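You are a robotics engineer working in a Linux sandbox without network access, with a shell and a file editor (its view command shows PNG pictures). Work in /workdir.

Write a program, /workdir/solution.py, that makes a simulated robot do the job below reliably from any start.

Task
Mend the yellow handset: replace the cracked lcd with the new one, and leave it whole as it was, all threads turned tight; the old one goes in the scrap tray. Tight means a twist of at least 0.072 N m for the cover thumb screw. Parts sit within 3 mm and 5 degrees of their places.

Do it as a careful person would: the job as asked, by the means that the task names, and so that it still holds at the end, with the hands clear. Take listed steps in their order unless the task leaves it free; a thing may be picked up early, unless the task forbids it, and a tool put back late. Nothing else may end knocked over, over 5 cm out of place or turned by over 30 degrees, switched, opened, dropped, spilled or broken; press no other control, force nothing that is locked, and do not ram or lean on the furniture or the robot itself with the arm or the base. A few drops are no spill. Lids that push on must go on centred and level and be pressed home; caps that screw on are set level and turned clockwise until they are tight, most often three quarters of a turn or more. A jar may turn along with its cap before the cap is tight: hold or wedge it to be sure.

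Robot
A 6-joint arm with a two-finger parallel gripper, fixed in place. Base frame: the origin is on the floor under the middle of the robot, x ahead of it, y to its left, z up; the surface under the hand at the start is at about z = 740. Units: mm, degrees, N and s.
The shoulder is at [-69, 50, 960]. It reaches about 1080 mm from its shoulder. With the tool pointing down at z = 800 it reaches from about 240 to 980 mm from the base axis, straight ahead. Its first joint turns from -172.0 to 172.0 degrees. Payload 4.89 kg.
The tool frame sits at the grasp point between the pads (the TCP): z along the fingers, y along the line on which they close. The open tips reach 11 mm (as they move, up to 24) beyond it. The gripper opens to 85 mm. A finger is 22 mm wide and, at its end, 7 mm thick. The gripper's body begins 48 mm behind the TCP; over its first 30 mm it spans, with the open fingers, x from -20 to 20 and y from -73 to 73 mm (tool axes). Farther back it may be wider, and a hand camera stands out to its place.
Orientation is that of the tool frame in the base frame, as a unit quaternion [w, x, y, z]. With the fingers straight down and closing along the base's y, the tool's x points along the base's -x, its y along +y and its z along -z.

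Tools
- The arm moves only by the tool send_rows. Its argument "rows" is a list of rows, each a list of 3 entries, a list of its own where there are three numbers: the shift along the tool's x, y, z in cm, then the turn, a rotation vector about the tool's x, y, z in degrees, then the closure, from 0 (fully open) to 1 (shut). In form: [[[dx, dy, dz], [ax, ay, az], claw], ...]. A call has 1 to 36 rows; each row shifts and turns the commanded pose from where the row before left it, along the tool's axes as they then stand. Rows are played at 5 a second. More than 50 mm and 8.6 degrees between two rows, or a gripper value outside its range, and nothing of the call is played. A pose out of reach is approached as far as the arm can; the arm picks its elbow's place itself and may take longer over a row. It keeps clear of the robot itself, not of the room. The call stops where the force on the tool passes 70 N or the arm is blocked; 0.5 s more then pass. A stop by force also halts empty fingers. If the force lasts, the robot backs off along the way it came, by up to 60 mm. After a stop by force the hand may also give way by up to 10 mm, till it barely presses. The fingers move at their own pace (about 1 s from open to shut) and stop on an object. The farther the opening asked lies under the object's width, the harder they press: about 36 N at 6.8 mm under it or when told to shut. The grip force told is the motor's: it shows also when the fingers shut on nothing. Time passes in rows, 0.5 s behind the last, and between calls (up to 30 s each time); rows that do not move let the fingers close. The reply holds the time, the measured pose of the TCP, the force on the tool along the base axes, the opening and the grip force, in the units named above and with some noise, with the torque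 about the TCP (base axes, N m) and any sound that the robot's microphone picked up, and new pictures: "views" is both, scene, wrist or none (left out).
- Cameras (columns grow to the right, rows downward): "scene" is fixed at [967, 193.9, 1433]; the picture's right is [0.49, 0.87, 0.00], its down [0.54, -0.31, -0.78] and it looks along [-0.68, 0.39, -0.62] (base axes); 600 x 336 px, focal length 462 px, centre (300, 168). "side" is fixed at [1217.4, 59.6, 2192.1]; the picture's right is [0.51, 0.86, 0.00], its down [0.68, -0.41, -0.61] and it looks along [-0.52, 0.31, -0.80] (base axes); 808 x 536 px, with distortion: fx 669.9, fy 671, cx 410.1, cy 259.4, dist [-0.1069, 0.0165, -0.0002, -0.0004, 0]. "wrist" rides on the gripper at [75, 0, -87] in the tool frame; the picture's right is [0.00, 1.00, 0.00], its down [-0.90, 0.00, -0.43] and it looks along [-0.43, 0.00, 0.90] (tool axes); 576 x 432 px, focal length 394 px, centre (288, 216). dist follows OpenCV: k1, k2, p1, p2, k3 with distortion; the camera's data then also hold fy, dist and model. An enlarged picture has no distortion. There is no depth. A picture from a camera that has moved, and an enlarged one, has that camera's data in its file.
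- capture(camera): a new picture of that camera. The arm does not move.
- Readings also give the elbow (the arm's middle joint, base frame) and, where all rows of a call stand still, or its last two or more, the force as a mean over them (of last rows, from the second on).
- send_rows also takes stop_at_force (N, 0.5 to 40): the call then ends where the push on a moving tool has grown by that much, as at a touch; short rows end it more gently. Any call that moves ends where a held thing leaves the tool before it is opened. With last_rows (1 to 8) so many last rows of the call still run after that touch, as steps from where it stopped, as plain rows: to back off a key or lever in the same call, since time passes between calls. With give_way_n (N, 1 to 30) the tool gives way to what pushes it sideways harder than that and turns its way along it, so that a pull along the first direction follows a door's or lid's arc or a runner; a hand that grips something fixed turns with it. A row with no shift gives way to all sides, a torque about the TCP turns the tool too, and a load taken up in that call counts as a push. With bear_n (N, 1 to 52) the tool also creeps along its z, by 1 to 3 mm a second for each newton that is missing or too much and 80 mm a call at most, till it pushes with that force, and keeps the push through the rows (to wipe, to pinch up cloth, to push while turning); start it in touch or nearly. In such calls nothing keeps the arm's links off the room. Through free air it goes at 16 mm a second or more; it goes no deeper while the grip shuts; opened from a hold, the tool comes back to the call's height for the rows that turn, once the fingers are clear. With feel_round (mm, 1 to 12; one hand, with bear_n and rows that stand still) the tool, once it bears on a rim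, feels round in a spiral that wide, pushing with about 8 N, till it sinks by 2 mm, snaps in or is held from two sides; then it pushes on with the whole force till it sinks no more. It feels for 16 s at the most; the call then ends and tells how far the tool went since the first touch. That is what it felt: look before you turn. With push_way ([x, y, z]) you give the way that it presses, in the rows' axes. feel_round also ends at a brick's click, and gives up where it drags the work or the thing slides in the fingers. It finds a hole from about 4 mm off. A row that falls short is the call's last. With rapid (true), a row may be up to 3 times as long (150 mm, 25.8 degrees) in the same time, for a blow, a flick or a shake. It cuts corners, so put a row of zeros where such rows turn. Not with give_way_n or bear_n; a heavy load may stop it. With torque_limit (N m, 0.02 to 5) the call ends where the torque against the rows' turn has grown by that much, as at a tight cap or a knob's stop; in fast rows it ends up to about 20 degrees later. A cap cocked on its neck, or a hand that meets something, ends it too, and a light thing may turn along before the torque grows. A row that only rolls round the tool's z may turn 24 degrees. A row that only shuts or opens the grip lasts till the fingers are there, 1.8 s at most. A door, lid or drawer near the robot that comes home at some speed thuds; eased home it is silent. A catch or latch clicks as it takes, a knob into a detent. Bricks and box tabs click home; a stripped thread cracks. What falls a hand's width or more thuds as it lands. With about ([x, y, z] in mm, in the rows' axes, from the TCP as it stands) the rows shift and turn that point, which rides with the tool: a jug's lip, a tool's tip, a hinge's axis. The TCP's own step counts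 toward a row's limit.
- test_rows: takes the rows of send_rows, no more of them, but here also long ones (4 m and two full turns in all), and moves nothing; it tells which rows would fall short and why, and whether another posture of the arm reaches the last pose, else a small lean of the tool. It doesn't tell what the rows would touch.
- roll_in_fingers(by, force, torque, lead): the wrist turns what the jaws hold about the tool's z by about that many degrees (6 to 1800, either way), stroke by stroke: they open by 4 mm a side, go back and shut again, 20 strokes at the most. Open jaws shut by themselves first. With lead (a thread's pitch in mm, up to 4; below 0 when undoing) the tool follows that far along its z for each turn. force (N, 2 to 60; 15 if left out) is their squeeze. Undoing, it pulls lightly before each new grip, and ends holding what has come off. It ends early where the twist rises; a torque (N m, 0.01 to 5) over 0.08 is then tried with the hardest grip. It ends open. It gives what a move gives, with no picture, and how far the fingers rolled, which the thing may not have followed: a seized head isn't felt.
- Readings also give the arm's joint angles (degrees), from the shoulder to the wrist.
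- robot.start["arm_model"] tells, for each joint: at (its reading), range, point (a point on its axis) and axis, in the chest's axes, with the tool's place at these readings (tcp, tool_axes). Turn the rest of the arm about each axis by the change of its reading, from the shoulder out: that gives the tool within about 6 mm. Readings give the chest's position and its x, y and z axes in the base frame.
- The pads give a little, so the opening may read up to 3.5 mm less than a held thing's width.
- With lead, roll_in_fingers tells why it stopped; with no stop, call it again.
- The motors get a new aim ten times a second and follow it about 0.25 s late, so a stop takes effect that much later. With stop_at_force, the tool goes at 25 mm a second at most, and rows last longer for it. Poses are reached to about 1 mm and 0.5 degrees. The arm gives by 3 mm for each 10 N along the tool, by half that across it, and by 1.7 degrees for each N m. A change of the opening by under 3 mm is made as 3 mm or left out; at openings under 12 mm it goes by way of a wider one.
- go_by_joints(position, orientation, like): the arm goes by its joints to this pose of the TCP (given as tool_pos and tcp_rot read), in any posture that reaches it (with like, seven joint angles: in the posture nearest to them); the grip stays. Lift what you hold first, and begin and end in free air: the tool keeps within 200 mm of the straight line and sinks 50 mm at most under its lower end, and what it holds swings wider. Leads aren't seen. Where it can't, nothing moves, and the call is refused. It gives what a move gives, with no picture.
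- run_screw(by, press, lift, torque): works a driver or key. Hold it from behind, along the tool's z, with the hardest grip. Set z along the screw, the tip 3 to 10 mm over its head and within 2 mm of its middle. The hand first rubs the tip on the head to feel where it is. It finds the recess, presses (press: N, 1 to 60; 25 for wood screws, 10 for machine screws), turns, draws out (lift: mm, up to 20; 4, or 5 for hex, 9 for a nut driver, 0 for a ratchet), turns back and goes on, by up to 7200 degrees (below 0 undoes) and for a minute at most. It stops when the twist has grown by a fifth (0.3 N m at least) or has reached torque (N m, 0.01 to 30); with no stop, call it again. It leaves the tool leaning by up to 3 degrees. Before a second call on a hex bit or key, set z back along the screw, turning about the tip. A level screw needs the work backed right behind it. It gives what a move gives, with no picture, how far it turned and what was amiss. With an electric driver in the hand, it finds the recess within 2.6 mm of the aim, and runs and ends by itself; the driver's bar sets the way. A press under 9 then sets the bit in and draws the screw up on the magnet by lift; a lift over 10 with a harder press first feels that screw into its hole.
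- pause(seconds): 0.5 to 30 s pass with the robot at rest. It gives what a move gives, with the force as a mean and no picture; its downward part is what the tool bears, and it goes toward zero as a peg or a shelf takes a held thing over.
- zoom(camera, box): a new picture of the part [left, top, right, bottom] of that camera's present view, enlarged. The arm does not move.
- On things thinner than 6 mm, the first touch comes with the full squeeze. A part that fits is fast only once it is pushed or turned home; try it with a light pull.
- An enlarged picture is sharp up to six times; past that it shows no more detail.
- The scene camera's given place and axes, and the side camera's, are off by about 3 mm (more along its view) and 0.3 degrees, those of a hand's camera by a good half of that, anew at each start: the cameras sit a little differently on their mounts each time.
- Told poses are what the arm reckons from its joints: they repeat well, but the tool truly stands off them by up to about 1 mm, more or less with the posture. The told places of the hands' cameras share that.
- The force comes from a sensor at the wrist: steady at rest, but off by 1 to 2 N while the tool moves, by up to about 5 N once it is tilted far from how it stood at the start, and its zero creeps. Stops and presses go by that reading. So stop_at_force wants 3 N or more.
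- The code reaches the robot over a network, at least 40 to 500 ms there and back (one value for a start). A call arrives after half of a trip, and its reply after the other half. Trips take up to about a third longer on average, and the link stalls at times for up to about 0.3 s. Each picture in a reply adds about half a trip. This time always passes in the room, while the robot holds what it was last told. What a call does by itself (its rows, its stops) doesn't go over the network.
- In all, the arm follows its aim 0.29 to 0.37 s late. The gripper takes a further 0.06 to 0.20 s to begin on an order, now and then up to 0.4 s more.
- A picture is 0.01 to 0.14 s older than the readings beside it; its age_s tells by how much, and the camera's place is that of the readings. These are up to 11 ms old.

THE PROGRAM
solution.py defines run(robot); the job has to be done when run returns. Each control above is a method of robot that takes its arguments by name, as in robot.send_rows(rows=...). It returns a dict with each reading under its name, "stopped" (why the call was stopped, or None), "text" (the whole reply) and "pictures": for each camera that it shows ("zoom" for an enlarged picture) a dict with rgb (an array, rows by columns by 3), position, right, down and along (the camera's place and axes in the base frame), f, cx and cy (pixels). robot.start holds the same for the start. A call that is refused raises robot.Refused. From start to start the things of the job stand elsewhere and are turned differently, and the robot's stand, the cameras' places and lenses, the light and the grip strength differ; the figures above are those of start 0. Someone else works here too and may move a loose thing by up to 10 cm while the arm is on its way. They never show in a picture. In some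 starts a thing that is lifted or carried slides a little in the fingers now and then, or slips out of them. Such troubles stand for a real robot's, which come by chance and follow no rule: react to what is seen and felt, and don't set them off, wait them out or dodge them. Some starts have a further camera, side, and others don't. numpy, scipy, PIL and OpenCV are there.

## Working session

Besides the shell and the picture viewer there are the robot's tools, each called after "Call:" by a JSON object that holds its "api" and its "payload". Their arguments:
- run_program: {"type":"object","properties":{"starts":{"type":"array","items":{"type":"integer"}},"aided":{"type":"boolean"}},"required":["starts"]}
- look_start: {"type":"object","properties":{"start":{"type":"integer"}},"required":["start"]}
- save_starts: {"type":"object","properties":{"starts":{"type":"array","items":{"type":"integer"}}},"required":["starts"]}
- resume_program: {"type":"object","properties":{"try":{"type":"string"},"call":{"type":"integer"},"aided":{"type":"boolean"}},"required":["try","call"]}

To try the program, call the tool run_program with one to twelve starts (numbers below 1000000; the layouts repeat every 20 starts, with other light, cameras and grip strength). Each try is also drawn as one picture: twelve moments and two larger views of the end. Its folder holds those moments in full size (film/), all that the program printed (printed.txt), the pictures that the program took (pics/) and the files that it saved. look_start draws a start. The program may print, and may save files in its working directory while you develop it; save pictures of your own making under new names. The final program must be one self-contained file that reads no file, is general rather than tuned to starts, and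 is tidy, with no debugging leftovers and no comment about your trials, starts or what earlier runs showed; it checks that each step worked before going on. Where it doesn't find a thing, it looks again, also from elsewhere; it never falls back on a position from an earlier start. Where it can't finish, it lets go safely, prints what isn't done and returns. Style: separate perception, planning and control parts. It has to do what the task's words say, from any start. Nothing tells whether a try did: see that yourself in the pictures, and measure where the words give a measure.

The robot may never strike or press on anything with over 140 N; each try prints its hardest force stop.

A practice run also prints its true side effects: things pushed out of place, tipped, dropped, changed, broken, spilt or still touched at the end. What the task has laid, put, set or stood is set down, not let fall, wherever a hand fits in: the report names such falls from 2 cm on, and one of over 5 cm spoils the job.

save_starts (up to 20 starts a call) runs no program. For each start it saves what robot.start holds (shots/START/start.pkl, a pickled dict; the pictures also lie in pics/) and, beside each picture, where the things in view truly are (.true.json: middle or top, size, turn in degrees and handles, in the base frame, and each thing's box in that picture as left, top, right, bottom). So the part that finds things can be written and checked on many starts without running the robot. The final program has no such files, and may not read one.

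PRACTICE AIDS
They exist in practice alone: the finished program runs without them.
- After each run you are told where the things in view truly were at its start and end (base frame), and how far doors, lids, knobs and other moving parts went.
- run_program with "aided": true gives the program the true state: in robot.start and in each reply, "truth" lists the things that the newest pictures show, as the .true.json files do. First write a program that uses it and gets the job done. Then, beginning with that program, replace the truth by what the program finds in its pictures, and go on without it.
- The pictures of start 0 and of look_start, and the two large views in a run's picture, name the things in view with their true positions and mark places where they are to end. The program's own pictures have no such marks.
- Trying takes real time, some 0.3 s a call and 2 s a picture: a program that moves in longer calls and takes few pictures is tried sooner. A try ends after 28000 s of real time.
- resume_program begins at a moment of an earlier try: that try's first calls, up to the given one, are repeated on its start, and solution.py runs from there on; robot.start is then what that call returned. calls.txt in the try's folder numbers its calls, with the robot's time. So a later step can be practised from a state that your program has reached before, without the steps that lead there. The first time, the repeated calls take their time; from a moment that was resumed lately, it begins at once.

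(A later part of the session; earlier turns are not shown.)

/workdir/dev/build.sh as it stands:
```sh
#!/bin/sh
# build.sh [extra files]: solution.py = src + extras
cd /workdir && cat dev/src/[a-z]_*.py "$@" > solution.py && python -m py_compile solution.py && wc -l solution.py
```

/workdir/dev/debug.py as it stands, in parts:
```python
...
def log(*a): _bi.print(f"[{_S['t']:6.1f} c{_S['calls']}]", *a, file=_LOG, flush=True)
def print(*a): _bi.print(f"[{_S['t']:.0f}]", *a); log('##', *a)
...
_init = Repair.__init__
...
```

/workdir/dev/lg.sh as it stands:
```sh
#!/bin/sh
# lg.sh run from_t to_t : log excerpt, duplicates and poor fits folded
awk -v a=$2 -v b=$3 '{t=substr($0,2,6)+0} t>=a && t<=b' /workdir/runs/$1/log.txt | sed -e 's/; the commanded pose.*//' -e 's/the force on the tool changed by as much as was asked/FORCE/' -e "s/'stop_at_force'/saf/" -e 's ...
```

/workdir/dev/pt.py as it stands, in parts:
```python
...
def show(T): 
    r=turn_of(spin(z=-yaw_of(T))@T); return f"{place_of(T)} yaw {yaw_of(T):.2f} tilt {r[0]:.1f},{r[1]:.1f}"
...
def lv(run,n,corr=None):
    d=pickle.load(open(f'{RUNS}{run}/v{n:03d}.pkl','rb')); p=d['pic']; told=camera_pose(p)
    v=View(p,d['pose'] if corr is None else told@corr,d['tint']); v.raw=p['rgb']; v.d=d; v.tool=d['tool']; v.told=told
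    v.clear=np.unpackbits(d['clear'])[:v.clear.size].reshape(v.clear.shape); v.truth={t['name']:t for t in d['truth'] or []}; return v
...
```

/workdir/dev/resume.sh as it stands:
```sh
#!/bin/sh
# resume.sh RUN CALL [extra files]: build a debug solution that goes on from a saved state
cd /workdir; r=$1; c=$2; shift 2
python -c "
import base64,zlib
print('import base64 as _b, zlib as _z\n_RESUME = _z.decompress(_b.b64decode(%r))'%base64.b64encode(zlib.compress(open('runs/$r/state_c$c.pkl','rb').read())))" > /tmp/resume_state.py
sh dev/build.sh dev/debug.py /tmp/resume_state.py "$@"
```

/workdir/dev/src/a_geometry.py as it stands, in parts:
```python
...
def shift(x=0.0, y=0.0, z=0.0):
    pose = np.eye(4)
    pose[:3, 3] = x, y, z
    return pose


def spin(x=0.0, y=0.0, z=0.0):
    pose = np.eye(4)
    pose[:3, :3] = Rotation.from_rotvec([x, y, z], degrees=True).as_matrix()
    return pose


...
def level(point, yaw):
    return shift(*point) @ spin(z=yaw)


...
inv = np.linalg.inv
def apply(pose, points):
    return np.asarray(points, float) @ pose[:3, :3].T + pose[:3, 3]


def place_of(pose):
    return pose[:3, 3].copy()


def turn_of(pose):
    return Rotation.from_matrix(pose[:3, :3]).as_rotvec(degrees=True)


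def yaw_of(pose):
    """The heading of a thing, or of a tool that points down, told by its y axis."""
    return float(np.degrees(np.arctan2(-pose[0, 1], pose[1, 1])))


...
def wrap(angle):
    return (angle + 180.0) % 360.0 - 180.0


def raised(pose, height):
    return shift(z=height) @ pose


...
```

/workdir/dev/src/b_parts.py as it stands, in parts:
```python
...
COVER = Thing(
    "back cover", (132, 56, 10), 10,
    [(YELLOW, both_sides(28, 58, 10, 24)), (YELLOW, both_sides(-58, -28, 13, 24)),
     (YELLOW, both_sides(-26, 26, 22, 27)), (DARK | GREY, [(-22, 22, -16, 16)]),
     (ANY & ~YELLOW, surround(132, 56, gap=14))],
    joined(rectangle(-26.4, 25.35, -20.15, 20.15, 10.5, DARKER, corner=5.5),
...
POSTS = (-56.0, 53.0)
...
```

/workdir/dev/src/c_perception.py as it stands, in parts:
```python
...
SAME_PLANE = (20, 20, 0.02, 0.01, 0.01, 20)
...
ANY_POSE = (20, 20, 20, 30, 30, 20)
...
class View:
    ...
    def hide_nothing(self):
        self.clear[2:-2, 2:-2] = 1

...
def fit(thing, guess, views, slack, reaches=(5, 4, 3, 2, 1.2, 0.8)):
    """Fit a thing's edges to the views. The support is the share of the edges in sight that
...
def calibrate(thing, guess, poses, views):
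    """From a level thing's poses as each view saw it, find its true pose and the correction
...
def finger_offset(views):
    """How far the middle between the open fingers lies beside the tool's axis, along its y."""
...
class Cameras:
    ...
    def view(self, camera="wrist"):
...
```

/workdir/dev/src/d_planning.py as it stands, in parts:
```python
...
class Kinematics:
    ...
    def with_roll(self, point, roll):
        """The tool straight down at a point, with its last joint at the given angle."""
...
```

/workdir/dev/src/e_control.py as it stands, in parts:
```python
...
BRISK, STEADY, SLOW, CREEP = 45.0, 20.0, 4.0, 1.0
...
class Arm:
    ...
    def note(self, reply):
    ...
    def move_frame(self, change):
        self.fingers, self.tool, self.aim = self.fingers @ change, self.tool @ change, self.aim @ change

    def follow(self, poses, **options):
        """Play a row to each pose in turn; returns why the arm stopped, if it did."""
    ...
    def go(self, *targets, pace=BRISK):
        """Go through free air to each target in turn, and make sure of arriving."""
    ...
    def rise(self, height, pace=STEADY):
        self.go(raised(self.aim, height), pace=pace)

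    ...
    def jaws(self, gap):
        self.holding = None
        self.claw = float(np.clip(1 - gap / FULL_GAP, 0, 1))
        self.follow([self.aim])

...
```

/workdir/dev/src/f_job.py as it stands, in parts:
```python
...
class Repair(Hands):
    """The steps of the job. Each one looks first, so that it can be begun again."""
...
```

```bash
cd /workdir; sh dev/lg.sh 021_start0 15 200 0.7 | cut -c1-150 | grep -v "view v\|fit " | head -90; sh dev/lg.sh 017_start0 85 125 0.7 | cut -c1-150 | grep -v "view v\|fit " | head -30
```

```text
[ 15.5 c9] p=[388.7 554.7 882.9] e=[-0.8 -0.4 0.6] -0.2 r11 j6=-89.9 F=[0.0, -0.1, 0.0] Tz=0.01 gap=85.1 ff=0.1 
[ 15.5 c10] > feel_height 783.9283671217219
[ 17.5 c11] p=[388.9 554.8 822.6] e=[-0.6 -0.3 0.1] -0.3 r2 j6=-89.8 F=[-0.1, 0.7, 0.6] Tz=0.01 gap=14.8 ff=0.1 
[ 21.7 c12] p=[388.5 555. 807.6] e=[-1. -0.1 7.1] -0.3 r22 {saf: 3.5} j6=-89.8 F=[-0.2, 0.3, 0.9] Tz=0.0 gap=14.8 ff=0.1 stopped in row 18: FORCE
[ 22.8 c13] p=[388.6 554.8 837.7] e=[-0.9 -0.3 0.1] -0.3 r2 j6=-89.8 F=[0.0, 0.8, 0.1] Tz=0.0 gap=14.8 ff=0.0 
[ 22.8 c13] < feel_height 783.0347931353241 
[ 22.8 c13] < handset [389.89 554.2 740.03] y0.12 t0.0,0.0 fingers [ 0. -1.11 0. ] corr [-0.02 0.1 0.96]
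[ 22.8 c13] === STATE c13 step 1
[ 22.8 c13] > survey ['scrap tray', 'new LCD']
[ 28.1 c14] p=[ 179.4 523.6 1019.2] e=[-0.4 -0.2 -0.8] 0.2 r19 j6=62.4 F=[0.1, 0.3, 0.7] Tz=0.01 gap=85.1 ff=0.1 
[ 31.9 c16] p=[ 469.5 544.6 1019.6] e=[-0.3 0.2 -0.4] -0.2 r9 j6=41.8 F=[-0.3, 0.4, 0.0] Tz=-0.01 gap=85.1 ff=0.0 
[ 35.0 c18] p=[ 298.8 424. 1019.3] e=[-1.2 -0. -0.7] -0.1 r7 j6=44.7 F=[0.0, 0.6, 0.4] Tz=-0.01 gap=85.1 ff=0.1 
[ 38.1 c20] p=[ 78.6 613.7 1019.4] e=[-1. 0.2 -0.6] -0.1 r9 j6=75.7 F=[-0.1, 0.4, 0.2] Tz=0.01 gap=85.1 ff=0.0 
[ 42.0 c22] p=[ 588.8 593.2 1018.9] e=[-0.9 -1.4 -1.1] -0.1 r14 j6=38.7 F=[-0.2, -0.1, 0.4] Tz=-0.01 gap=85.1 ff=0.0 
[ 42.9 c23] p=[ 589.5 595.3 1020.3] e=[-0.2 0.7 0.3] -0.1 r1 j6=38.7 F=[0.2, 0.3, 0.1] Tz=-0.01 gap=85.1 ff=0.0 
[ 42.9 c24] > locate new LCD
[ 45.8 c25] p=[486.8 404.2 851. ] e=[0.6 0.6 1. ] -0.1 r9 j6=54.5 F=[0.1, 0.5, 0.4] Tz=0.01 gap=85.1 ff=0.1 
[ 47.4 c27] p=[519.5 477.7 850.7] e=[0.7 1.1 0.7] -0.0 r4 j6=58.6 F=[-0.3, 0.0, 0.5] Tz=0.01 gap=85.1 ff=0.0 
[ 47.4 c28] < locate [498.03 437.13 752.07] y158.87 t0.1,0.2 truth [498.0, 438.0, 754.0] y159.0 t0
[ 47.4 c28] === STATE c28 step 2
[ 47.4 c28] > take_out_screw thumb screw
[ 47.4 c28] > locate screw stand
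[ 51.1 c29] p=[390.9 629.1 856.9] e=[ 0.3 0.4 -0.1] 0.1 r7 j6=51.3 F=[-0.1, 0.1, -0.2] Tz=-0.01 gap=85.1 ff=0.1 
[ 52.7 c31] p=[390.7 709.2 856.6] e=[ 0.3 0.5 -0.4] 0.1 r4 j6=55.1 F=[-0.6, -0.1, 0.5] Tz=0.01 gap=85.1 ff=0.0 
[ 52.7 c32] < locate [390.47 668.91 740.03] y0.12 t0.0,0.0 truth [390.0, 670.0, 746.0] y0.0 t0
[ 57.7 c33] p=[335. 554.3 838.6] e=[ 1.1 0.3 -0.5] 0.1 r16 j6=164.8 F=[0.3, 0.1, 0.2] Tz=0.0 gap=26.4 ff=0.1 
[ 59.0 c34] p=[334.8 554.3 822.7] e=[ 0.9 0.3 -0.4] 0.2 r3 j6=164.7 F=[-0.1, 0.6, 0.7] Tz=0.04 gap=26.4 ff=0.0 
[ 61.7 c35] p=[334.8 554.5 808.8] e=[ 0.9 0.5 -0.3] 0.2 r10 {saf: 4} j6=164.7 F=[0.0, -0.2, 0.9] Tz=0.0 gap=26.4 ff=0.0 
[ 63.6 c36] p=[333.1 555.3 809. ] e=[-0.8 1.3 -0.1] 0.1 r1 j6=164.6 F=[-4.6, 2.1, 3.2] Tz=0.01 gap=14.8 ff=27.2 
[ 67.3 c37] p=[333.2 555.8 809.8] e=[-0.7 1.7 0.1] 0.1 r15 {'rapid': np.True_} j6=-164.7 F=[-3.1, 5.0, 2.3] Tz=0.0 gap=14.8 ff=26.9 
[ 68.8 c38] p=[333.1 555.8 809.8] e=[-0.7 1.7 0.1] 0.3 r1 j6=-164.9 F=[0.3, 0.6, 0.1] Tz=0.0 gap=25.6 ff=0.1 
[ 72.4 c39] p=[334.6 554.5 808.6] e=[ 0.7 0.4 -1.1] 0.0 r15 {'rapid': np.True_} j6=165.3 F=[-0.4, 0.5, 0.4] Tz=-0.01 gap=25.6 ff=0.1 
[ 73.7 c40] p=[333. 555.2 808.7] e=[-0.9 1.1 -1. ] 0.0 r1 j6=165.3 F=[-3.9, 2.2, 0.8] Tz=0.01 gap=14.8 ff=22.9 
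[ 77.4 c41] p=[333. 555.7 809.2] e=[-0.9 1.6 -1.2] 0.4 r15 {'rapid': np.True_} j6=-165.5 F=[-3.1, 3.7, 1.8] Tz=0.0 gap=14.8 ff=22.5 
[ 78.9 c42] p=[332.9 555.8 809.2] e=[-1. 1.7 -1.2] 0.7 r1 j6=-165.7 F=[-0.4, 0.1, 0.4] Tz=0.01 gap=26.0 ff=0.1 
[ 82.6 c43] p=[334.7 554.6 808.4] e=[ 0.8 0.5 -2. ] -0.0 r15 {'rapid': np.True_} j6=165.7 F=[0.0, 0.0, 0.0] Tz=0.01 gap=26.0 ff=0.1 
[ 84.0 c44] p=[333.3 555.4 808.3] e=[-0.6 1.3 -2.1] -0.0 r1 j6=165.6 F=[-3.9, 1.7, 0.5] Tz=0.0 gap=14.8 ff=21.6 
[ 87.7 c45] p=[333.3 555.8 809. ] e=[-0.6 1.7 -2. ] 0.3 r15 {'rapid': np.True_} j6=-165.1 F=[-2.9, 4.5, 0.3] Tz=0.01 gap=14.8 ff=21.2 
[ 89.4 c46] p=[333.3 555.9 809.1] e=[-0.6 1.8 -1.9] 0.4 r1 j6=-165.3 F=[0.1, 0.2, 0.2] Tz=0.02 gap=26.0 ff=0.1 
[ 93.1 c47] p=[334.8 554.6 808.9] e=[ 0.9 0.5 -2.1] -0.3 r15 {'rapid': np.True_} j6=165.5 F=[-0.2, 0.2, 0.5] Tz=0.01 gap=26.0 ff=0.1 
[ 95.0 c48] p=[333.1 555.4 808.7] e=[-0.8 1.3 -2.3] -0.2 r1 j6=165.6 F=[-4.8, 2.6, 0.0] Tz=0.01 gap=14.8 ff=35.9 
[ 98.7 c49] p=[333.1 555.8 809.4] e=[-0.8 1.7 -2.3] 0.3 r15 {'rapid': np.True_} j6=-165.5 F=[-3.5, 5.2, 2.4] Tz=-0.01 gap=14.8 ff=35.5 
[ 100.2 c50] p=[333.1 555.9 809.4] e=[-0.8 1.8 -2.3] 0.4 r1 j6=-165.7 F=[-0.4, 0.3, 0.3] Tz=0.0 gap=25.6 ff=0.1 
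[ 103.9 c51] p=[335.1 554.5 808.5] e=[ 1.2 0.4 -3.2] -0.2 r15 {'rapid': np.True_} j6=165.5 F=[-0.3, 0.2, 0.2] Tz=0.0 gap=25.6 ff=0.0 
[ 105.2 c52] p=[333.2 555. 808.5] e=[-0.7 0.9 -3.2] -0.1 r1 j6=165.5 F=[-4.7, 2.3, 0.8] Tz=-0.01 gap=14.8 ff=23.5 
[ 108.8 c53] p=[333.3 555.6 809. ] e=[-0.6 1.5 -3.3] 0.2 r15 {'rapid': np.True_} j6=-165.2 F=[-2.8, 4.0, 1.7] Tz=0.0 gap=14.8 ff=23.4 
[ 110.5 c54] p=[333.2 555.7 809.1] e=[-0.7 1.6 -3.2] 0.3 r1 j6=-165.4 F=[0.1, 0.5, 0.4] Tz=0.0 gap=25.6 ff=0.0 
[ 114.2 c55] p=[334.8 554.3 808.3] e=[ 0.9 0.2 -4. ] -0.5 r15 {'rapid': np.True_} j6=165.6 F=[-0.2, 0.7, 0.2] Tz=-0.01 gap=25.6 ff=0.1 
[ 115.9 c56] p=[333.2 555.1 808.5] e=[-0.7 1. -3.8] -0.3 r1 j6=165.6 F=[-5.2, 3.3, 0.6] Tz=0.01 gap=14.8 ff=23.1 
[ 119.6 c57] p=[333.1 555.7 809. ] e=[-0.8 1.6 -3.9] 0.1 r15 {'rapid': np.True_} j6=-165.3 F=[-4.7, 2.0, 2.1] Tz=0.0 gap=14.8 ff=22.9 
[ 121.3 c58] p=[333. 555.8 809. ] e=[-0.9 1.7 -4. ] 0.3 r1 j6=-165.5 F=[0.0, 0.5, -0.3] Tz=0.01 gap=26.0 ff=0.1 
[ 125.0 c59] p=[335. 554.4 808. ] e=[ 1.1 0.3 -5. ] -0.2 r15 {'rapid': np.True_} j6=165.3 F=[0.1, 0.5, -0.1] Tz=0.0 gap=26.0 ff=0.0 
[ 126.9 c60] p=[333.1 555.3 808.5] e=[-0.8 1.2 -4.5] -0.1 r1 j6=165.4 F=[-4.0, 2.8, 0.3] Tz=0.01 gap=14.8 ff=35.6 
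[ 130.5 c61] p=[333.6 555.6 809. ] e=[-0.3 1.5 -4. ] 0.3 r15 {'rapid': np.True_} j6=-165.5 F=[-3.7, 3.6, 0.3] Tz=0.0 gap=14.8 ff=35.2 
[ 132.2 c62] p=[335.2 554.3 811.8] e=[ 1.3 0.2 -4.7] 0.1 r5 {saf: 4.5} j6=-165.3 F=[-0.6, -0.1, 0.4] Tz=0.01 gap=14.8 ff=35.8 
[ 132.2 c62] > lift_clear
[ 134.5 c63] p=[335.1 554.1 818. ] e=[ 1.3 0. -4.8] -0.2 r8 {saf: 4.5} j6=-165.3 F=[0.1, 0.3, -0.1] Tz=-0.01 gap=14.8 ff=35.3 
[ 134.5 c63] > insert [373.47 668.88 745.03] y-165.53 t0.0,0.0
[ 137.2 c64] p=[375.5 669. 790.6] e=[ 1.3 -0.1 -4.2] 0.0 r10 j6=-140.1 F=[-0.6, 0.1, 0.8] Tz=0.02 gap=14.8 ff=35.6 
[ 138.1 c65] p=[374.5 669.1 794.4] e=[ 0.3 0. -0.4] 0.0 r1 j6=-140.1 F=[0.7, -0.3, 0.0] Tz=0.0 gap=14.8 ff=35.9 
[ 138.1 c65] > check_load
[ 138.1 c65] < held [-0.78 0. 32.76] y-0.00 t0.0,0.0
[ 138.9 c66] p=[374.4 669. 794.3] e=[ 0.2 -0.1 -0.5] 0.0 r1 j6=-140.1 F=[0.7, -0.5, -0.1] Tz=0.0 gap=14.8 ff=36.0 
[ 138.9 c66] > feel_in 777.7977405401956
[ 143.2 c67] p=[374.1 668.7 780.5] e=[-0.1 -0.4 4.7] 0.0 r21 {saf: 4} j6=-140.1 F=[-0.2, 0.4, 0.7] Tz=0.02 gap=14.8 ff=35.8 stopped in row 19: FORCE
[ 160.5 c68] p=[372.2 670.5 776.3] e=[-2. 1.4 -4.2] 0.9 r4 {'feel_round': 3.0, 'bear_n': 7} j6=-141.0 F=[-0.8, 2.0, 7.3] Tz=0.0 gap=14.8 ff=35.8 the t
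[ 160.5 c68] < feel_in True 
[ 160.5 c68] > let_go
[ 162.2 c69] p=[372.1 670.5 776.3] e=[-0.1 0. 0. ] 0.0 r1 j6=-141.0 F=[-0.3, 0.3, 0.5] Tz=0.0 gap=25.3 ff=0.1 
[ 163.5 c70] p=[372.6 668.8 804.1] e=[ 0.3 -1.7 -2.2] -1.0 r3 j6=-140.1 F=[-0.2, 0.2, 0.0] Tz=-0.01 gap=25.6 ff=0.1 
[ 164.4 c71] p=[372.3 670.3 806.1] e=[-0. -0.2 -0.2] 0.1 r1 j6=-141.0 F=[0.4, 0.1, -0.3] Tz=0.01 gap=25.3 ff=0.0 
[ 164.4 c71] === STATE c71 step 3
[ 164.4 c71] > take_out_screw thumb screw
[ 164.4 c71] > locate screw stand
[ 170.3 c72] p=[379.1 629.5 857.9] e=[-0. 0.6 0.9] 0.1 r26 j6=52.0 F=[-0.2, 0.4, 0.6] Tz=0.0 gap=85.1 ff=0.0 
[ 171.9 c74] p=[378.7 709.6 856.8] e=[-0.3 0.7 -0.2] 0.1 r4 j6=55.7 F=[0.3, -0.1, 0.5] Tz=0.01 gap=85.1 ff=0.1 
[ 171.9 c75] < locate [390.49 666.49 740.04] y-1.99 t0.0,0.0 truth [391.0, 667.0, 746.0] y-2.0 t0
[ 176.9 c76] p=[442.5 554.6 840.3] e=[-0.3 0.3 1.2] 0.0 r17 j6=164.8 F=[0.1, 0.6, 0.6] Tz=0.02 gap=26.0 ff=0.1 
[ 178.2 c77] p=[442.6 554.2 824.5] e=[-0.2 -0.1 1.4] 0.1 r3 j6=164.8 F=[0.0, 0.0, 0.3] Tz=0.02 gap=26.0 ff=0.1 
[ 180.8 c78] p=[442.7 554.5 809.3] e=[-0.1 0.2 0.2] 0.1 r10 {saf: 4} j6=164.8 F=[0.4, 0.5, 0.4] Tz=0.02 gap=26.0 ff=0.0 
[ 182.7 c79] p=[442. 555. 809.5] e=[-0.8 0.7 0.4] 0.1 r1 j6=164.7 F=[-3.0, 2.5, 0.6] Tz=0.04 gap=14.8 ff=35.6 
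[ 186.4 c80] p=[442. 555.6 810.2] e=[-0.9 1.3 0.5] 0.2 r15 {'rapid': np.True_} j6=-165.0 F=[-3.4, 3.8, 0.3] Tz=-0.02 gap=14.8 ff=35.3 
[ 188.1 c81] p=[442. 555.7 810.3] e=[-0.9 1.3 0.6] 0.4 r1 j6=-165.2 F=[-0.2, -0.2, 0.2] Tz=-0.01 gap=25.6 ff=0.1 
[ 191.8 c82] p=[442.7 554.5 809.1] e=[-0.2 0.2 -0.6] -0.3 r15 {'rapid': np.True_} j6=165.6 F=[-0.1, -0.4, -0.2] Tz=0.02 gap=25.6 ff=0.1 
[ 193.3 c83] p=[442.2 555.1 809.6] e=[-0.7 0.8 -0.1] -0.3 r1 j6=165.8 F=[-2.7, 1.6, 0.6] Tz=0.0 gap=14.8 ff=22.7 
[ 197.0 c84] p=[442.2 555.7 810.2] e=[-0.7 1.3 -0.2] 0.1 r15 {'rapid': np.True_} j6=-165.4 F=[-2.7, 3.8, 0.1] Tz=-0.01 gap=14.8 ff=22.9 
[ 198.7 c85] p=[442.1 555.8 810.3] e=[-0.8 1.4 -0.1] 0.3 r1 j6=-165.6 F=[-0.1, 0.3, 0.2] Tz=0.01 gap=25.6 ff=0.1 
[ 88.5 c52] r16 p=[333.0, 554.0, 838.9] j6=165.2 F=[0.0, 0.7, 0.2] Tz=0.01 gap=25.6 ff=0.1
[ 88.5 c52] > settle [333.4 554.21 821.2 ] y-113.75 t0.0,-0.0
[ 89.8 c53] r3 p=[333.0, 554.3, 820.5] j6=165.1 F=[0.3, 0.3, 0.1] Tz=0.01 gap=25.6 ff=0.1
[ 90.6 c54] r1 p=[332.8, 554.1, 821.5] j6=165.1 F=[-0.2, 0.0, 0.1] Tz=0.0 gap=25.6 ff=0.0
[ 91.5 c55] r1 p=[333.7, 553.7, 821.5] j6=164.5 F=[-0.1, 0.5, 0.6] Tz=-0.01 gap=25.6 ff=0.0
[ 92.4 c56] r1 p=[333.0, 554.1, 821.6] j6=164.6 F=[-0.1, 0.0, 0.5] Tz=-0.01 gap=25.6 ff=0.1
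[ 94.9 c57] r9 {saf: 4} p=[333.0, 554.4, 808.7] j6=164.6 F=[0.4, 0.0, 0.1] Tz=0.01 gap=25.6 ff=0.1
[ 96.3 c58] r1 p=[333.7, 554.0, 808.7] j6=164.6 F=[2.2, -1.0, 0.7] Tz=0.02 gap=14.8 ff=24.1
[ 100.0 c59] r15 p=[333.4, 554.6, 809.4] j6=-164.7 F=[0.2, -0.4, 3.2] Tz=-0.01 gap=14.8 ff=24.7
[ 101.1 c60] r1 p=[333.6, 554.6, 808.3] j6=-164.8 F=[-0.1, 0.2, 0.3] Tz=-0.01 gap=24.9 ff=0.1
[ 102.0 c61] r1 p=[333.7, 554.7, 809.5] j6=-164.8 F=[-0.1, 0.1, 0.3] Tz=0.0 gap=24.9 ff=0.1
[ 105.7 c62] r15 p=[333.7, 554.6, 809.6] j6=165.2 F=[-0.2, 0.3, 0.3] Tz=0.01 gap=24.9 ff=0.0
[ 107.0 c63] r1 p=[334.1, 554.4, 809.7] j6=165.3 F=[1.6, -0.6, 0.6] Tz=0.0 gap=14.8 ff=22.1
[ 110.6 c64] r15 p=[333.6, 554.5, 810.4] j6=-165.2 F=[0.3, -0.4, 2.9] Tz=0.0 gap=14.8 ff=22.4
[ 111.7 c65] r1 p=[333.5, 554.6, 809.4] j6=-165.4 F=[-0.2, 0.6, 0.5] Tz=0.01 gap=24.9 ff=0.1
[ 112.6 c66] r1 p=[333.6, 554.5, 810.2] j6=-165.3 F=[-0.1, 0.2, -0.1] Tz=0.01 gap=24.9 ff=0.0
[ 116.3 c67] r15 p=[333.7, 554.5, 810.1] j6=165.2 F=[0.6, 0.0, 0.3] Tz=0.03 gap=24.9 ff=0.1
[ 117.5 c68] r1 p=[334.0, 554.3, 810.1] j6=165.2 F=[2.1, -0.7, 0.3] Tz=0.01 gap=14.8 ff=28.2
[ 121.2 c69] r15 p=[333.7, 554.6, 810.7] j6=-165.1 F=[0.5, -0.6, 3.2] Tz=-0.01 gap=14.8 ff=27.5
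[ 122.5 c70] r1 p=[333.6, 554.6, 809.7] j6=-165.1 F=[-0.2, 0.6, -0.1] Tz=0.0 gap=24.9 ff=0.0
[ 123.4 c71] r1 p=[333.4, 554.6, 810.8] j6=-165.1 F=[-0.1, 0.6, 0.3] Tz=-0.01 gap=24.9 ff=0.0
```

```bash
cd /workdir; cat > /tmp/exp.py <<'E'
def _exp(robot):
    job = Repair(robot); arm = job.arm; H = job.bench.handset
    arm.move_frame(inv(arm.fingers)); job.cameras.correction = np.eye(4)
    def raw(name, rows, **k):
        p0 = place_of(arm.tool); j0 = arm.joints[6]; r = robot.send_rows(rows=rows, **k); arm.note(r); log('RAW', name, place_of(arm.tool) - p0, arm.joints[6] - j0, _S.pop('line'))
    arm.claw = 0.0
    arm.go(job.kinematics.with_roll(apply(H, (0, 0, 150)), -100))
    raw('a .2x*20', [[[0.02, 0, 0], [0, 0, 0], 0]] * 20)
    raw('a2 .05z*30', [[[0, 0, 0.005], [0, 0, 0], 0]] * 30)
    raw('b 8deg .2z*20', [[[0, 0, 0.02], [0, 0, 8], 0]] * 20)
    raw('c -22deg -.6z*8 rapid', [[[0, 0, -0.06], [0, 0, -22], 0]] * 8, rapid=True)
    raw('d 22deg 2z*8 rapid', [[[0, 0, 0.2], [0, 0, 22], 0]] * 8, rapid=True)
    raw('e -22deg -.3z*8', [[[0, 0, -0.03], [0, 0, -22], 0]] * 8)
    raw('e2 8deg -.05z*30', [[[0, 0, -0.005], [0, 0, 8], 0]] * 30)
    raw('e3 -22deg -.1z*10 rapid', [[[0, 0, -0.01], [0, 0, -22], 0]] * 10, rapid=True)
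    def joint_go(T):
        x, y, z, w = Rotation.from_matrix(T[:3, :3]).as_quat()
        r = robot.go_by_joints(position=place_of(T).tolist(), orientation=[w, x, y, z], like=arm.joints.tolist()); arm.note(r); log('JOINT', place_of(arm.tool) - place_of(T), wrap(yaw_of(arm.tool) - yaw_of(T)), r['text'][-200:].replace('\n', ' | '))
    for d in ((0, 0, 0), (3, 0, 0), (0, 2, 0), (0, 0, 0), (0.5, 0.5, 0)):
        T = shift(*d) @ job.kinematics.with_roll(apply(H, (0, 0, 150)), -100); joint_go(T); raw('zero', [[[0, 0, 0], [0, 0, 0], 0]] * 2)
    arm.aim = T
    for h in (143, 85):
        for roll in np.linspace(-165, 165, 7) * (1 if h > 100 else -1):
            arm.go(job.kinematics.with_roll(apply(H, (0, 0, h)), roll)); robot.pause(seconds=0.5); v = job.cameras.view(); log('CIRCLE', h, roll, v.name)
    for post in POSTS:
        S = apply(H, (post, 0, 36 + 32.8)) + (0.3, 0.8, 0)
        arm.claw = 1 - 26 / 85
        arm.go(raised(arm.aim, 20)); arm.go(job.kinematics.with_roll(S + (0, 0, 30), -160)); arm.go(job.kinematics.with_roll(S, -160), pace=SLOW)
        for i in range(9):
            p0 = place_of(arm.tool); arm.jaws(8); r = robot.pause(seconds=0.5); arm.note(r); y = arm.tool[:3, 1]
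            log('GRIP', post, arm.joints[6], 'y', y[:2].round(3).tolist(), 'open', p0.tolist(), 'shut', place_of(arm.tool).tolist(), 'F', r['wrist_force'], 'Fy', round(float(np.array(r['wrist_force']) @ y), 2))
            arm.jaws(26)
            if i < 8: arm.follow([arm.aim @ spin(z=8 * (k + 1)) for k in range(5)])
    arm.rise(60)
_run = _exp
E
sh dev/resume.sh 021_start0 13 /tmp/exp.py
```

```text
1674 solution.py
```

Call:
{"api": "resume_program", "payload": {"try": "021_start0", "call": 13, "aided": true}}

```text
start 0: the program crashed; ended at 23 s after 0 calls; force stops 0; side effects: none; picture: runs/022_start0/film.png
truly, at the start (base frame, mm): new lcd middle [498.0, 438.0, 754.0], turned 159.0 degrees; handset chassis middle [390.0, 555.0, 768.0], turned 0.0 degrees; handset back cover middle [390.0, 555.0, 778.0], turned 0.0 degrees; handset front cover middle [390.0, 555.0, 770.0], turned 0.0 degrees; cover thumb screw middle [334.0, 555.0, 784.0], turned 0.0 degrees; cover thumb screw middle [443.0, 555.0, 784.0], turned 0.0 degrees; scrap top [590.0, 670.0, 744.0], turned 0.0 degrees; parts rest middle [190.0, 645.0, 746.0], turned 0.0 degrees; screw stand middle [390.0, 670.0, 746.0], turned 0.0 degrees; leaflet middle [390.0, 914.0, 873.0], turned 0.0 degrees
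truly, at the end (base frame, mm): new lcd middle [498.0, 438.0, 754.0], turned 159.0 degrees; handset chassis middle [390.0, 555.0, 768.0], turned 0.0 degrees; handset back cover middle [390.0, 555.0, 778.0], turned 0.0 degrees; handset front cover middle [390.0, 555.0, 770.0], turned 0.0 degrees; cover thumb screw middle [334.0, 555.0, 784.0], turned 0.0 degrees; cover thumb screw middle [443.0, 555.0, 784.0], turned 0.0 degrees; scrap top [590.0, 670.0, 744.0], turned 0.0 degrees; screw stand middle [390.0, 670.0, 746.0], turned 0.0 degrees; parts rest middle [508.0, 469.0, 746.0], turned 11.0 degrees; parts rest middle [190.0, 645.0, 746.0], turned 0.0 degrees; scrap tray middle [590.0, 670.0, 752.0], turned 0.0 degrees; leaflet middle [390.0, 914.0, 873.0], turned 0.0 degrees
Traceback (most recent call last):
  File "solution.py", line 1636, in run
    try: _run(_Robot(robot))
         ~~~~^^^^^^^^^^^^^^^
  File "solution.py", line 1641, in _exp
    job = Repair(robot); arm = job.arm; H = job.bench.handset
  File "solution.py", line 1616, in _i
    _S['job'] = self; _init(self, robot)
                      ~~~~~^^^^^^^^^^^^^
  File "solution.py", line 1283, in __init__
    super().__init__(robot)
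    ~~~~~~~~~~~~~~~~^^^^^^^
  File "solution.py", line 1048, in __init__
    self.cameras = Cameras(robot, self.arm)
                   ~~~~~~~^^^^^^^^^^^^^^^^^
  File "solution.py", line 577, in __init__
    self.mount = inv(arm.tool) @ camera_pose(pictures["wrist"])
                                             ~~~~~~~~^^^^^^^^^
KeyError: 'wrist'
```

```bash
cd /workdir; grep "RAW\|JOINT\|GRIP\|CIRCLE\|Error\|Trace" runs/022_start0/log.txt | cut -c1-260
```

```text
[   0.0 c0] Traceback (most recent call last):
KeyError: 'wrist'
```

```bash
cd /workdir; python - <<'E'
s=open('dev/debug.py').read()
s=s.replace("    _S['job'] = self; _init(self, robot)\n","    _S['job'] = self\n    if _RESUME: robot.start['pictures'] = {'wrist': dict(position=[0, 0, 0], right=[1, 0, 0], down=[0, 1, 0], along=[0, 0, 1])}\n    _init(self, robot)\n")
open('dev/debug.py','w').write(s)
E
sh dev/resume.sh 021_start0 13 /tmp/exp.py
```

```text
1676 solution.py
```

Call:
{"api": "resume_program", "payload": {"try": "021_start0", "call": 13, "aided": true}}

```text
start 0: the program ran to its end; ended at 231 s after 139 calls; force stops 0; side effects: none; picture: runs/023_start0/film.png
truly, at the start (base frame, mm): new lcd middle [498.0, 438.0, 754.0], turned 159.0 degrees; handset chassis middle [390.0, 555.0, 768.0], turned 0.0 degrees; handset back cover middle [390.0, 555.0, 778.0], turned 0.0 degrees; handset front cover middle [390.0, 555.0, 770.0], turned 0.0 degrees; cover thumb screw middle [334.0, 555.0, 784.0], turned 0.0 degrees; cover thumb screw middle [443.0, 555.0, 784.0], turned 0.0 degrees; scrap top [590.0, 670.0, 744.0], turned 0.0 degrees; parts rest middle [190.0, 645.0, 746.0], turned 0.0 degrees; screw stand middle [390.0, 670.0, 746.0], turned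 0.0 degrees; leaflet middle [390.0, 914.0, 873.0], turned 0.0 degrees
truly, at the end (base frame, mm): new lcd middle [498.0, 438.0, 754.0], turned 159.0 degrees; handset chassis middle [390.0, 555.0, 768.0], turned 0.0 degrees; handset back cover middle [390.0, 555.0, 778.0], turned 0.0 degrees; handset front cover middle [390.0, 555.0, 770.0], turned 0.0 degrees; cover thumb screw middle [334.0, 555.0, 784.0], turned 0.0 degrees; cover thumb screw middle [443.0, 555.0, 784.0], turned 0.0 degrees; scrap top [590.0, 670.0, 744.0], turned 0.0 degrees; parts rest middle [508.0, 469.0, 746.0], turned 11.0 degrees; screw stand middle [390.0, 670.0, 746.0], turned 0.0 degrees; scrap tray middle [590.0, 670.0, 752.0], turned 0.0 degrees; parts rest middle [190.0, 645.0, 746.0], turned 0.0 degrees; leaflet middle [390.0, 914.0, 873.0], turned 0.0 degrees
```

```bash
cd /workdir; grep "RAW\|JOINT\|GRIP\|CIRCLE\|Error\|Trace" runs/023_start0/log.txt | cut -c1-260
```

```text
[  29.2 c15] RAW a .2x*20 [ 3.5 -2.1  0. ] -0.30000000000001137     send_rows20  j6=-100.4 F=[-0.3, 0.6, 0.0] Tz=0.0 gap=85.1 ff=0.1 
[  35.9 c16] RAW a2 .05z*30 [-0.4 -0.6 -2.8] 0.0     send_rows30  j6=-100.4 F=[0.4, 0.8, 0.4] Tz=0.02 gap=85.1 ff=0.1 
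[  40.5 c17] RAW b 8deg .2z*20 [ 0.1  0.5 -3.9] 160.10000000000002     send_rows20  j6=59.7 F=[0.0, 0.3, 0.2] Tz=0.0 gap=85.1 ff=0.0 
[  42.8 c18] RAW c -22deg -.6z*8 rapid [-0.2 -0.1  4.1] -176.10000000000002     send_rows8 {'rapid': True} j6=-116.4 F=[0.2, 0.5, 0.3] Tz=0.01 gap=85.1 ff=0.0 
[  45.1 c19] RAW d 22deg 2z*8 rapid [  0.4  -0.3 -15.4] 176.2     send_rows8 {'rapid': True} j6=59.8 F=[0.0, 0.1, 0.5] Tz=0.01 gap=85.1 ff=0.2 
[  47.5 c20] RAW e -22deg -.3z*8 [-0.3  0.2  1.8] -176.3     send_rows8  j6=-116.5 F=[-0.2, 0.4, 0.4] Tz=0.0 gap=85.1 ff=0.1 
[  54.1 c21] RAW e2 8deg -.05z*30 [-0.3 -0.3  2.9] 239.9     send_rows30  j6=123.4 F=[0.2, 0.2, 0.2] Tz=0.0 gap=85.1 ff=0.2 
[  56.8 c22] RAW e3 -22deg -.1z*10 rapid [ 0.3 -0.1  1.5] -220.0     send_rows10 {'rapid': True} j6=-96.6 F=[-0.1, 0.1, 0.3] Tz=0.01 gap=85.1 ff=0.0 
[  57.8 c23] JOINT [ 0.21 -0.   -0.23] -0.05017335255587341 er_force: 0.1 | joint angles: [47.2, 27.6, 0.0, 93.9, 121.5, 89.9, -100.0] | elbow: [189.0, 149.0, 1336.9] | chest position: [0.0, 0.1, 960.0] | chest axes: [[1.0, 0.0, 0.0], [0.0, 1.0, 0.0], [0.0, 0.
[  58.9 c24] RAW zero [ 0.   0.  -0.3] 0.0     send_rows2  j6=-100.0 F=[0.5, 0.2, -0.1] Tz=0.0 gap=85.1 ff=0.1 
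[  59.8 c25] JOINT [-0.09  0.1  -0.23] -0.05017335255587341 er_force: 0.1 | joint angles: [47.0, 27.8, 0.0, 93.6, 121.3, 89.9, -100.2] | elbow: [190.0, 150.1, 1336.1] | chest position: [0.0, 0.1, 960.0] | chest axes: [[1.0, 0.0, 0.0], [0.0, 1.0, 0.0], [0.0, 0.
[  60.8 c26] RAW zero [0. 0. 0.] 0.0     send_rows2  j6=-100.2 F=[-0.2, 0.6, 0.2] Tz=0.0 gap=85.1 ff=0.0 
[  61.7 c27] JOINT [ 0.11 -0.5  -0.33] -0.05017335255587341 ger_force: 0.1 | joint angles: [47.3, 27.7, 0.0, 93.7, 121.4, 89.9, -99.9] | elbow: [189.0, 150.1, 1336.0] | chest position: [0.0, 0.1, 960.0] | chest axes: [[1.0, 0.0, 0.0], [0.0, 1.0, 0.0], [0.0, 0.
[  62.8 c28] RAW zero [0. 0. 0.] 0.0     send_rows2  j6=-99.9 F=[0.0, 0.3, 0.3] Tz=0.0 gap=85.1 ff=0.0 
[  63.7 c29] JOINT [-0.19  0.7  -0.13] -0.05017335255587341 ger_force: 0.1 | joint angles: [47.3, 27.6, 0.0, 93.9, 121.4, 89.9, -99.9] | elbow: [188.9, 149.1, 1337.0] | chest position: [0.0, 0.1, 960.0] | chest axes: [[1.0, 0.0, 0.0], [0.0, 1.0, 0.0], [0.0, 0.
[  64.8 c30] RAW zero [0. 0. 0.] 0.0     send_rows2  j6=-99.9 F=[0.2, 0.7, -0.1] Tz=0.0 gap=85.1 ff=0.1 
[  65.6 c31] JOINT [ 0.31 -0.3  -0.13] -0.05017335255587341 er_force: 0.0 | joint angles: [47.2, 27.6, 0.0, 93.8, 121.4, 89.9, -100.0] | elbow: [188.9, 149.1, 1337.0] | chest position: [0.0, 0.1, 960.0] | chest axes: [[1.0, 0.0, 0.0], [0.0, 1.0, 0.0], [0.0, 0.
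[  66.7 c32] RAW zero [0. 0. 0.] 0.0     send_rows2  j6=-100.0 F=[-0.1, 0.5, 0.1] Tz=0.0 gap=85.1 ff=0.1 
[  70.1 c35] CIRCLE 143 -165.0 v006
[  73.3 c38] CIRCLE 143 -110.0 v007
[  76.6 c41] CIRCLE 143 -55.0 v008
[  79.8 c44] CIRCLE 143 0.0 v009
[  83.0 c47] CIRCLE 143 55.0 v010
[  86.3 c50] CIRCLE 143 110.0 v011
[  89.6 c53] CIRCLE 143 165.0 v012
[  91.8 c56] CIRCLE 85 165.0 v013
[  95.1 c59] CIRCLE 85 110.0 v014
[  98.3 c62] CIRCLE 85 55.0 v015
[ 101.5 c65] CIRCLE 85 -0.0 v016
[ 104.8 c68] CIRCLE 85 -55.0 v017
[ 108.0 c71] CIRCLE 85 -110.0 v018
[ 111.3 c74] CIRCLE 85 -165.0 v019
[ 119.4 c79] GRIP -56.0 -159.9 y [0.517, -0.856] open [334.4, 554.5, 809.0] shut [334.0, 555.3, 807.9] F [-0.3, -0.1, 0.0] Fy -0.07
[ 125.3 c83] GRIP -56.0 -119.9 y [-0.156, -0.988] open [334.1, 555.3, 808.0] shut [334.1, 555.3, 808.0] F [1.2, 2.8, 0.6] Fy -2.95
[ 131.4 c87] GRIP -56.0 -80.0 y [-0.752, -0.659] open [334.1, 554.3, 808.0] shut [334.6, 554.8, 808.1] F [0.0, 0.5, 0.1] Fy -0.33
[ 136.6 c91] GRIP -56.0 -40.1 y [-1.0, -0.023] open [334.3, 553.9, 808.3] shut [334.5, 554.0, 808.3] F [-0.2, 0.3, 0.1] Fy 0.19
[ 142.4 c95] GRIP -56.0 0.0 y [-0.778, 0.628] open [333.8, 554.5, 808.5] shut [333.7, 554.6, 808.6] F [0.2, -0.3, 0.2] Fy -0.34
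[ 147.7 c99] GRIP -56.0 40.1 y [-0.193, 0.981] open [333.7, 554.7, 808.7] shut [334.0, 555.3, 807.7] F [0.1, 0.7, 0.4] Fy 0.67
[ 153.0 c103] GRIP -56.0 79.9 y [0.48, 0.877] open [334.1, 555.3, 807.7] shut [334.2, 555.5, 807.8] F [1.2, 2.8, 0.2] Fy 3.03
[ 158.9 c107] GRIP -56.0 119.9 y [0.931, 0.364] open [333.6, 554.4, 807.9] shut [334.7, 554.9, 808.1] F [0.6, 0.2, 0.3] Fy 0.63
[ 164.2 c111] GRIP -56.0 160.1 y [0.946, -0.325] open [334.7, 554.9, 808.2] shut [334.5, 555.0, 808.2] F [-0.1, -0.1, 0.4] Fy -0.06
[ 180.8 c118] GRIP 53.0 -159.8 y [0.403, -0.915] open [443.3, 555.3, 809.6] shut [443.4, 555.4, 808.8] F [-0.7, 0.1, 0.5] Fy -0.37
[ 187.8 c122] GRIP 53.0 -120.0 y [-0.275, -0.961] open [443.1, 554.7, 809.5] shut [443.4, 555.2, 809.5] F [-0.5, -0.2, 0.0] Fy 0.33
[ 193.1 c126] GRIP 53.0 -80.2 y [-0.829, -0.56] open [443.4, 555.2, 809.5] shut [443.4, 555.2, 809.5] F [-0.1, 0.1, 0.5] Fy 0.03
[ 199.3 c130] GRIP 53.0 -40.1 y [-0.995, 0.105] open [443.4, 555.2, 809.6] shut [443.4, 555.1, 809.7] F [1.6, 2.8, 0.3] Fy -1.3
[ 205.2 c134] GRIP 53.0 0.0 y [-0.693, 0.721] open [442.8, 554.5, 809.0] shut [442.8, 554.6, 809.1] F [0.0, 0.4, 0.3] Fy 0.29
[ 210.3 c138] GRIP 53.0 39.9 y [-0.07, 0.998] open [442.8, 554.6, 809.1] shut [442.9, 555.2, 809.3] F [-0.4, 0.0, -0.1] Fy 0.03
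[ 216.2 c142] GRIP 53.0 80.1 y [0.591, 0.807] open [443.0, 555.2, 809.4] shut [443.2, 555.4, 809.5] F [0.0, 0.5, 0.3] Fy 0.4
[ 222.3 c146] GRIP 53.0 119.8 y [0.97, 0.243] open [443.2, 555.5, 809.5] shut [443.5, 554.7, 809.6] F [0.6, -0.2, 2.8] Fy 0.54
[ 228.4 c150] GRIP 53.0 160.2 y [0.897, -0.442] open [443.3, 554.6, 809.6] shut [443.2, 554.7, 809.6] F [-0.5, 0.3, 2.7] Fy -0.58
```

```bash
cd /workdir; cat > /tmp/a.py <<'E'
exec(open('/workdir/dev/pt.py').read())
g=level((390.3,555.2,773),0)
V=[];P=[]
for n in range(6,20):
    v=lv('023_start0',n); f=fit(COVER,g,[v],SAME_PLANE); f2=fit(COVER,g,[v],ANY_POSE); t=v.tool
    loc=inv(t)@f.pose; loc2=inv(t)@f2.pose; V.append(v); P.append(f.pose)
    v2=lv('023_start0',n); v2.hide_nothing()
    print(n,f"yaw {yaw_of(t):7.1f}",place_of(f.pose),f"{yaw_of(f.pose):.2f} {f.support:.2f}",' err in tool',((place_of(f.pose)-place_of(g))@t[:3,:3])[:2],'| free',show(f2.pose),'| fo %.2f'%finger_offset([v2]), v.d['pic'].get('age_s'))
for idx in ([0,1,2,3,4,5,6],[7,8,9,10,11,12,13],list(range(14)),[1,3,5]):
    c,k=calibrate(COVER,g,[P[i] for i in idx],[V[i] for i in idx]); print(show(c),place_of(k),turn_of(k))
p=v.d['pic']; print({k:x for k,x in p.items() if k!='rgb'})
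E
python /tmp/a.py
```

```text
6 yaw  -147.6 [389.83 553.98 773.01] 0.11 0.88  err in tool [-1.05  0.78] | free [390.4  554.44 774.34] yaw 0.16 tilt 1.1,-0.2 | fo -0.88 0.044
7 yaw   157.2 [389.45 553.75 773.01] 0.09 0.91  err in tool [-0.22  1.66] | free [389.98 553.49 774.18] yaw 0.07 tilt -0.5,-0.1 | fo -0.89 0.036
8 yaw   102.5 [389.26 554.18 773.01] 0.04 0.93  err in tool [0.77 1.23] | free [389.38 553.73 773.93] yaw 0.08 tilt 0.0,0.0 | fo -0.91 0.031
9 yaw    47.4 [389.4  554.52 773.01] 0.08 0.96  err in tool [1.12 0.2 ] | free [389.24 554.2  773.82] yaw 0.11 tilt 0.1,-0.0 | fo -0.91 0.026
10 yaw    -7.8 [390.06 554.62 773.01] 0.07 0.94  err in tool [ 0.15 -0.61] | free [389.97 554.67 773.4 ] yaw 0.10 tilt 0.3,-0.4 | fo -0.89 0.045
11 yaw   -62.8 [390.09 553.99 773.01] 0.08 0.92  err in tool [-0.98 -0.74] | free [390.04 554.46 774.05] yaw 0.20 tilt 0.3,-0.3 | fo -0.89 0.03
12 yaw  -117.9 [390.03 553.86 773.01] 0.04 0.89  err in tool [-1.31  0.39] | free [390.43 554.49 774.41] yaw 0.27 tilt 0.3,-0.5 | fo -0.88 0.025
13 yaw  -117.9 [389.62 553.48 773.01] -0.02 0.81  err in tool [-1.84  0.21] | free [390.29 554.48 774.47] yaw 0.25 tilt 0.0,-0.4 | fo -0.89 0.047
14 yaw   -62.9 [389.82 553.75 773.01] 0.04 0.81  err in tool [-1.07 -1.09] | free [389.85 554.51 774.07] yaw 0.18 tilt -0.1,-0.2 | fo -0.91 0.032
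15 yaw    -7.9 [390.13 554.46 773.02] 0.10 0.92  err in tool [ 0.06 -0.76] | free [389.75 554.51 773.91] yaw 0.14 tilt 0.2,-0.3 | fo -0.90 0.027
16 yaw    47.2 [389.51 554.74 773.01] 0.02 0.94  err in tool [0.87 0.27] | free [389.34 554.2  773.86] yaw 0.09 tilt 0.3,0.0 | fo -0.90 0.022
17 yaw   102.2 [389.38 554.47 773.01] -0.06 0.94  err in tool [0.52 1.05] | free [389.45 553.76 773.98] yaw 0.03 tilt 0.1,-0.0 | fo -0.91 0.041
18 yaw   157.2 [389.02 554.41 773.02] 0.17 0.86  err in tool [-0.88  1.22] | free [389.98 553.98 774.43] yaw 0.05 tilt -0.3,-0.2 | fo -0.90 0.036
19 yaw  -147.7 [389.54 553.7  773.01] 0.07 0.88  err in tool [-1.44  0.86] | free [390.32 554.27 774.27] yaw 0.19 tilt 0.3,-0.3 | fo -0.88 0.031
[389.77 554.12 773.  ] yaw 0.11 tilt -0.0,-0.0 [-0.1   0.13  0.96] [ 0.07 -0.08 -0.05]
[389.74 554.17 773.  ] yaw 0.25 tilt -0.0,-0.0 [ 0.19 -0.2   1.09] [ 0.   -0.17 -0.18]
[389.76 554.14 773.  ] yaw 0.19 tilt -0.0,-0.0 [ 0.05 -0.35  1.1 ] [-0.06 -0.12 -0.12]
[389.75 554.04 773.  ] yaw 0.12 tilt -0.0,-0.0 [-0.06 -0.41  0.99] [-0.06 -0.09 -0.06]
{'position': array([452.6, 593.1, 912.6]), 'right': array([ 0.53, -0.85,  0.  ]), 'down': array([-0.76, -0.48,  0.43]), 'along': array([-0.36, -0.23, -0.9 ]), 'f': 394.4, 'cx': 288.0, 'cy': 216.0, 'age_s': 0.031}
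```

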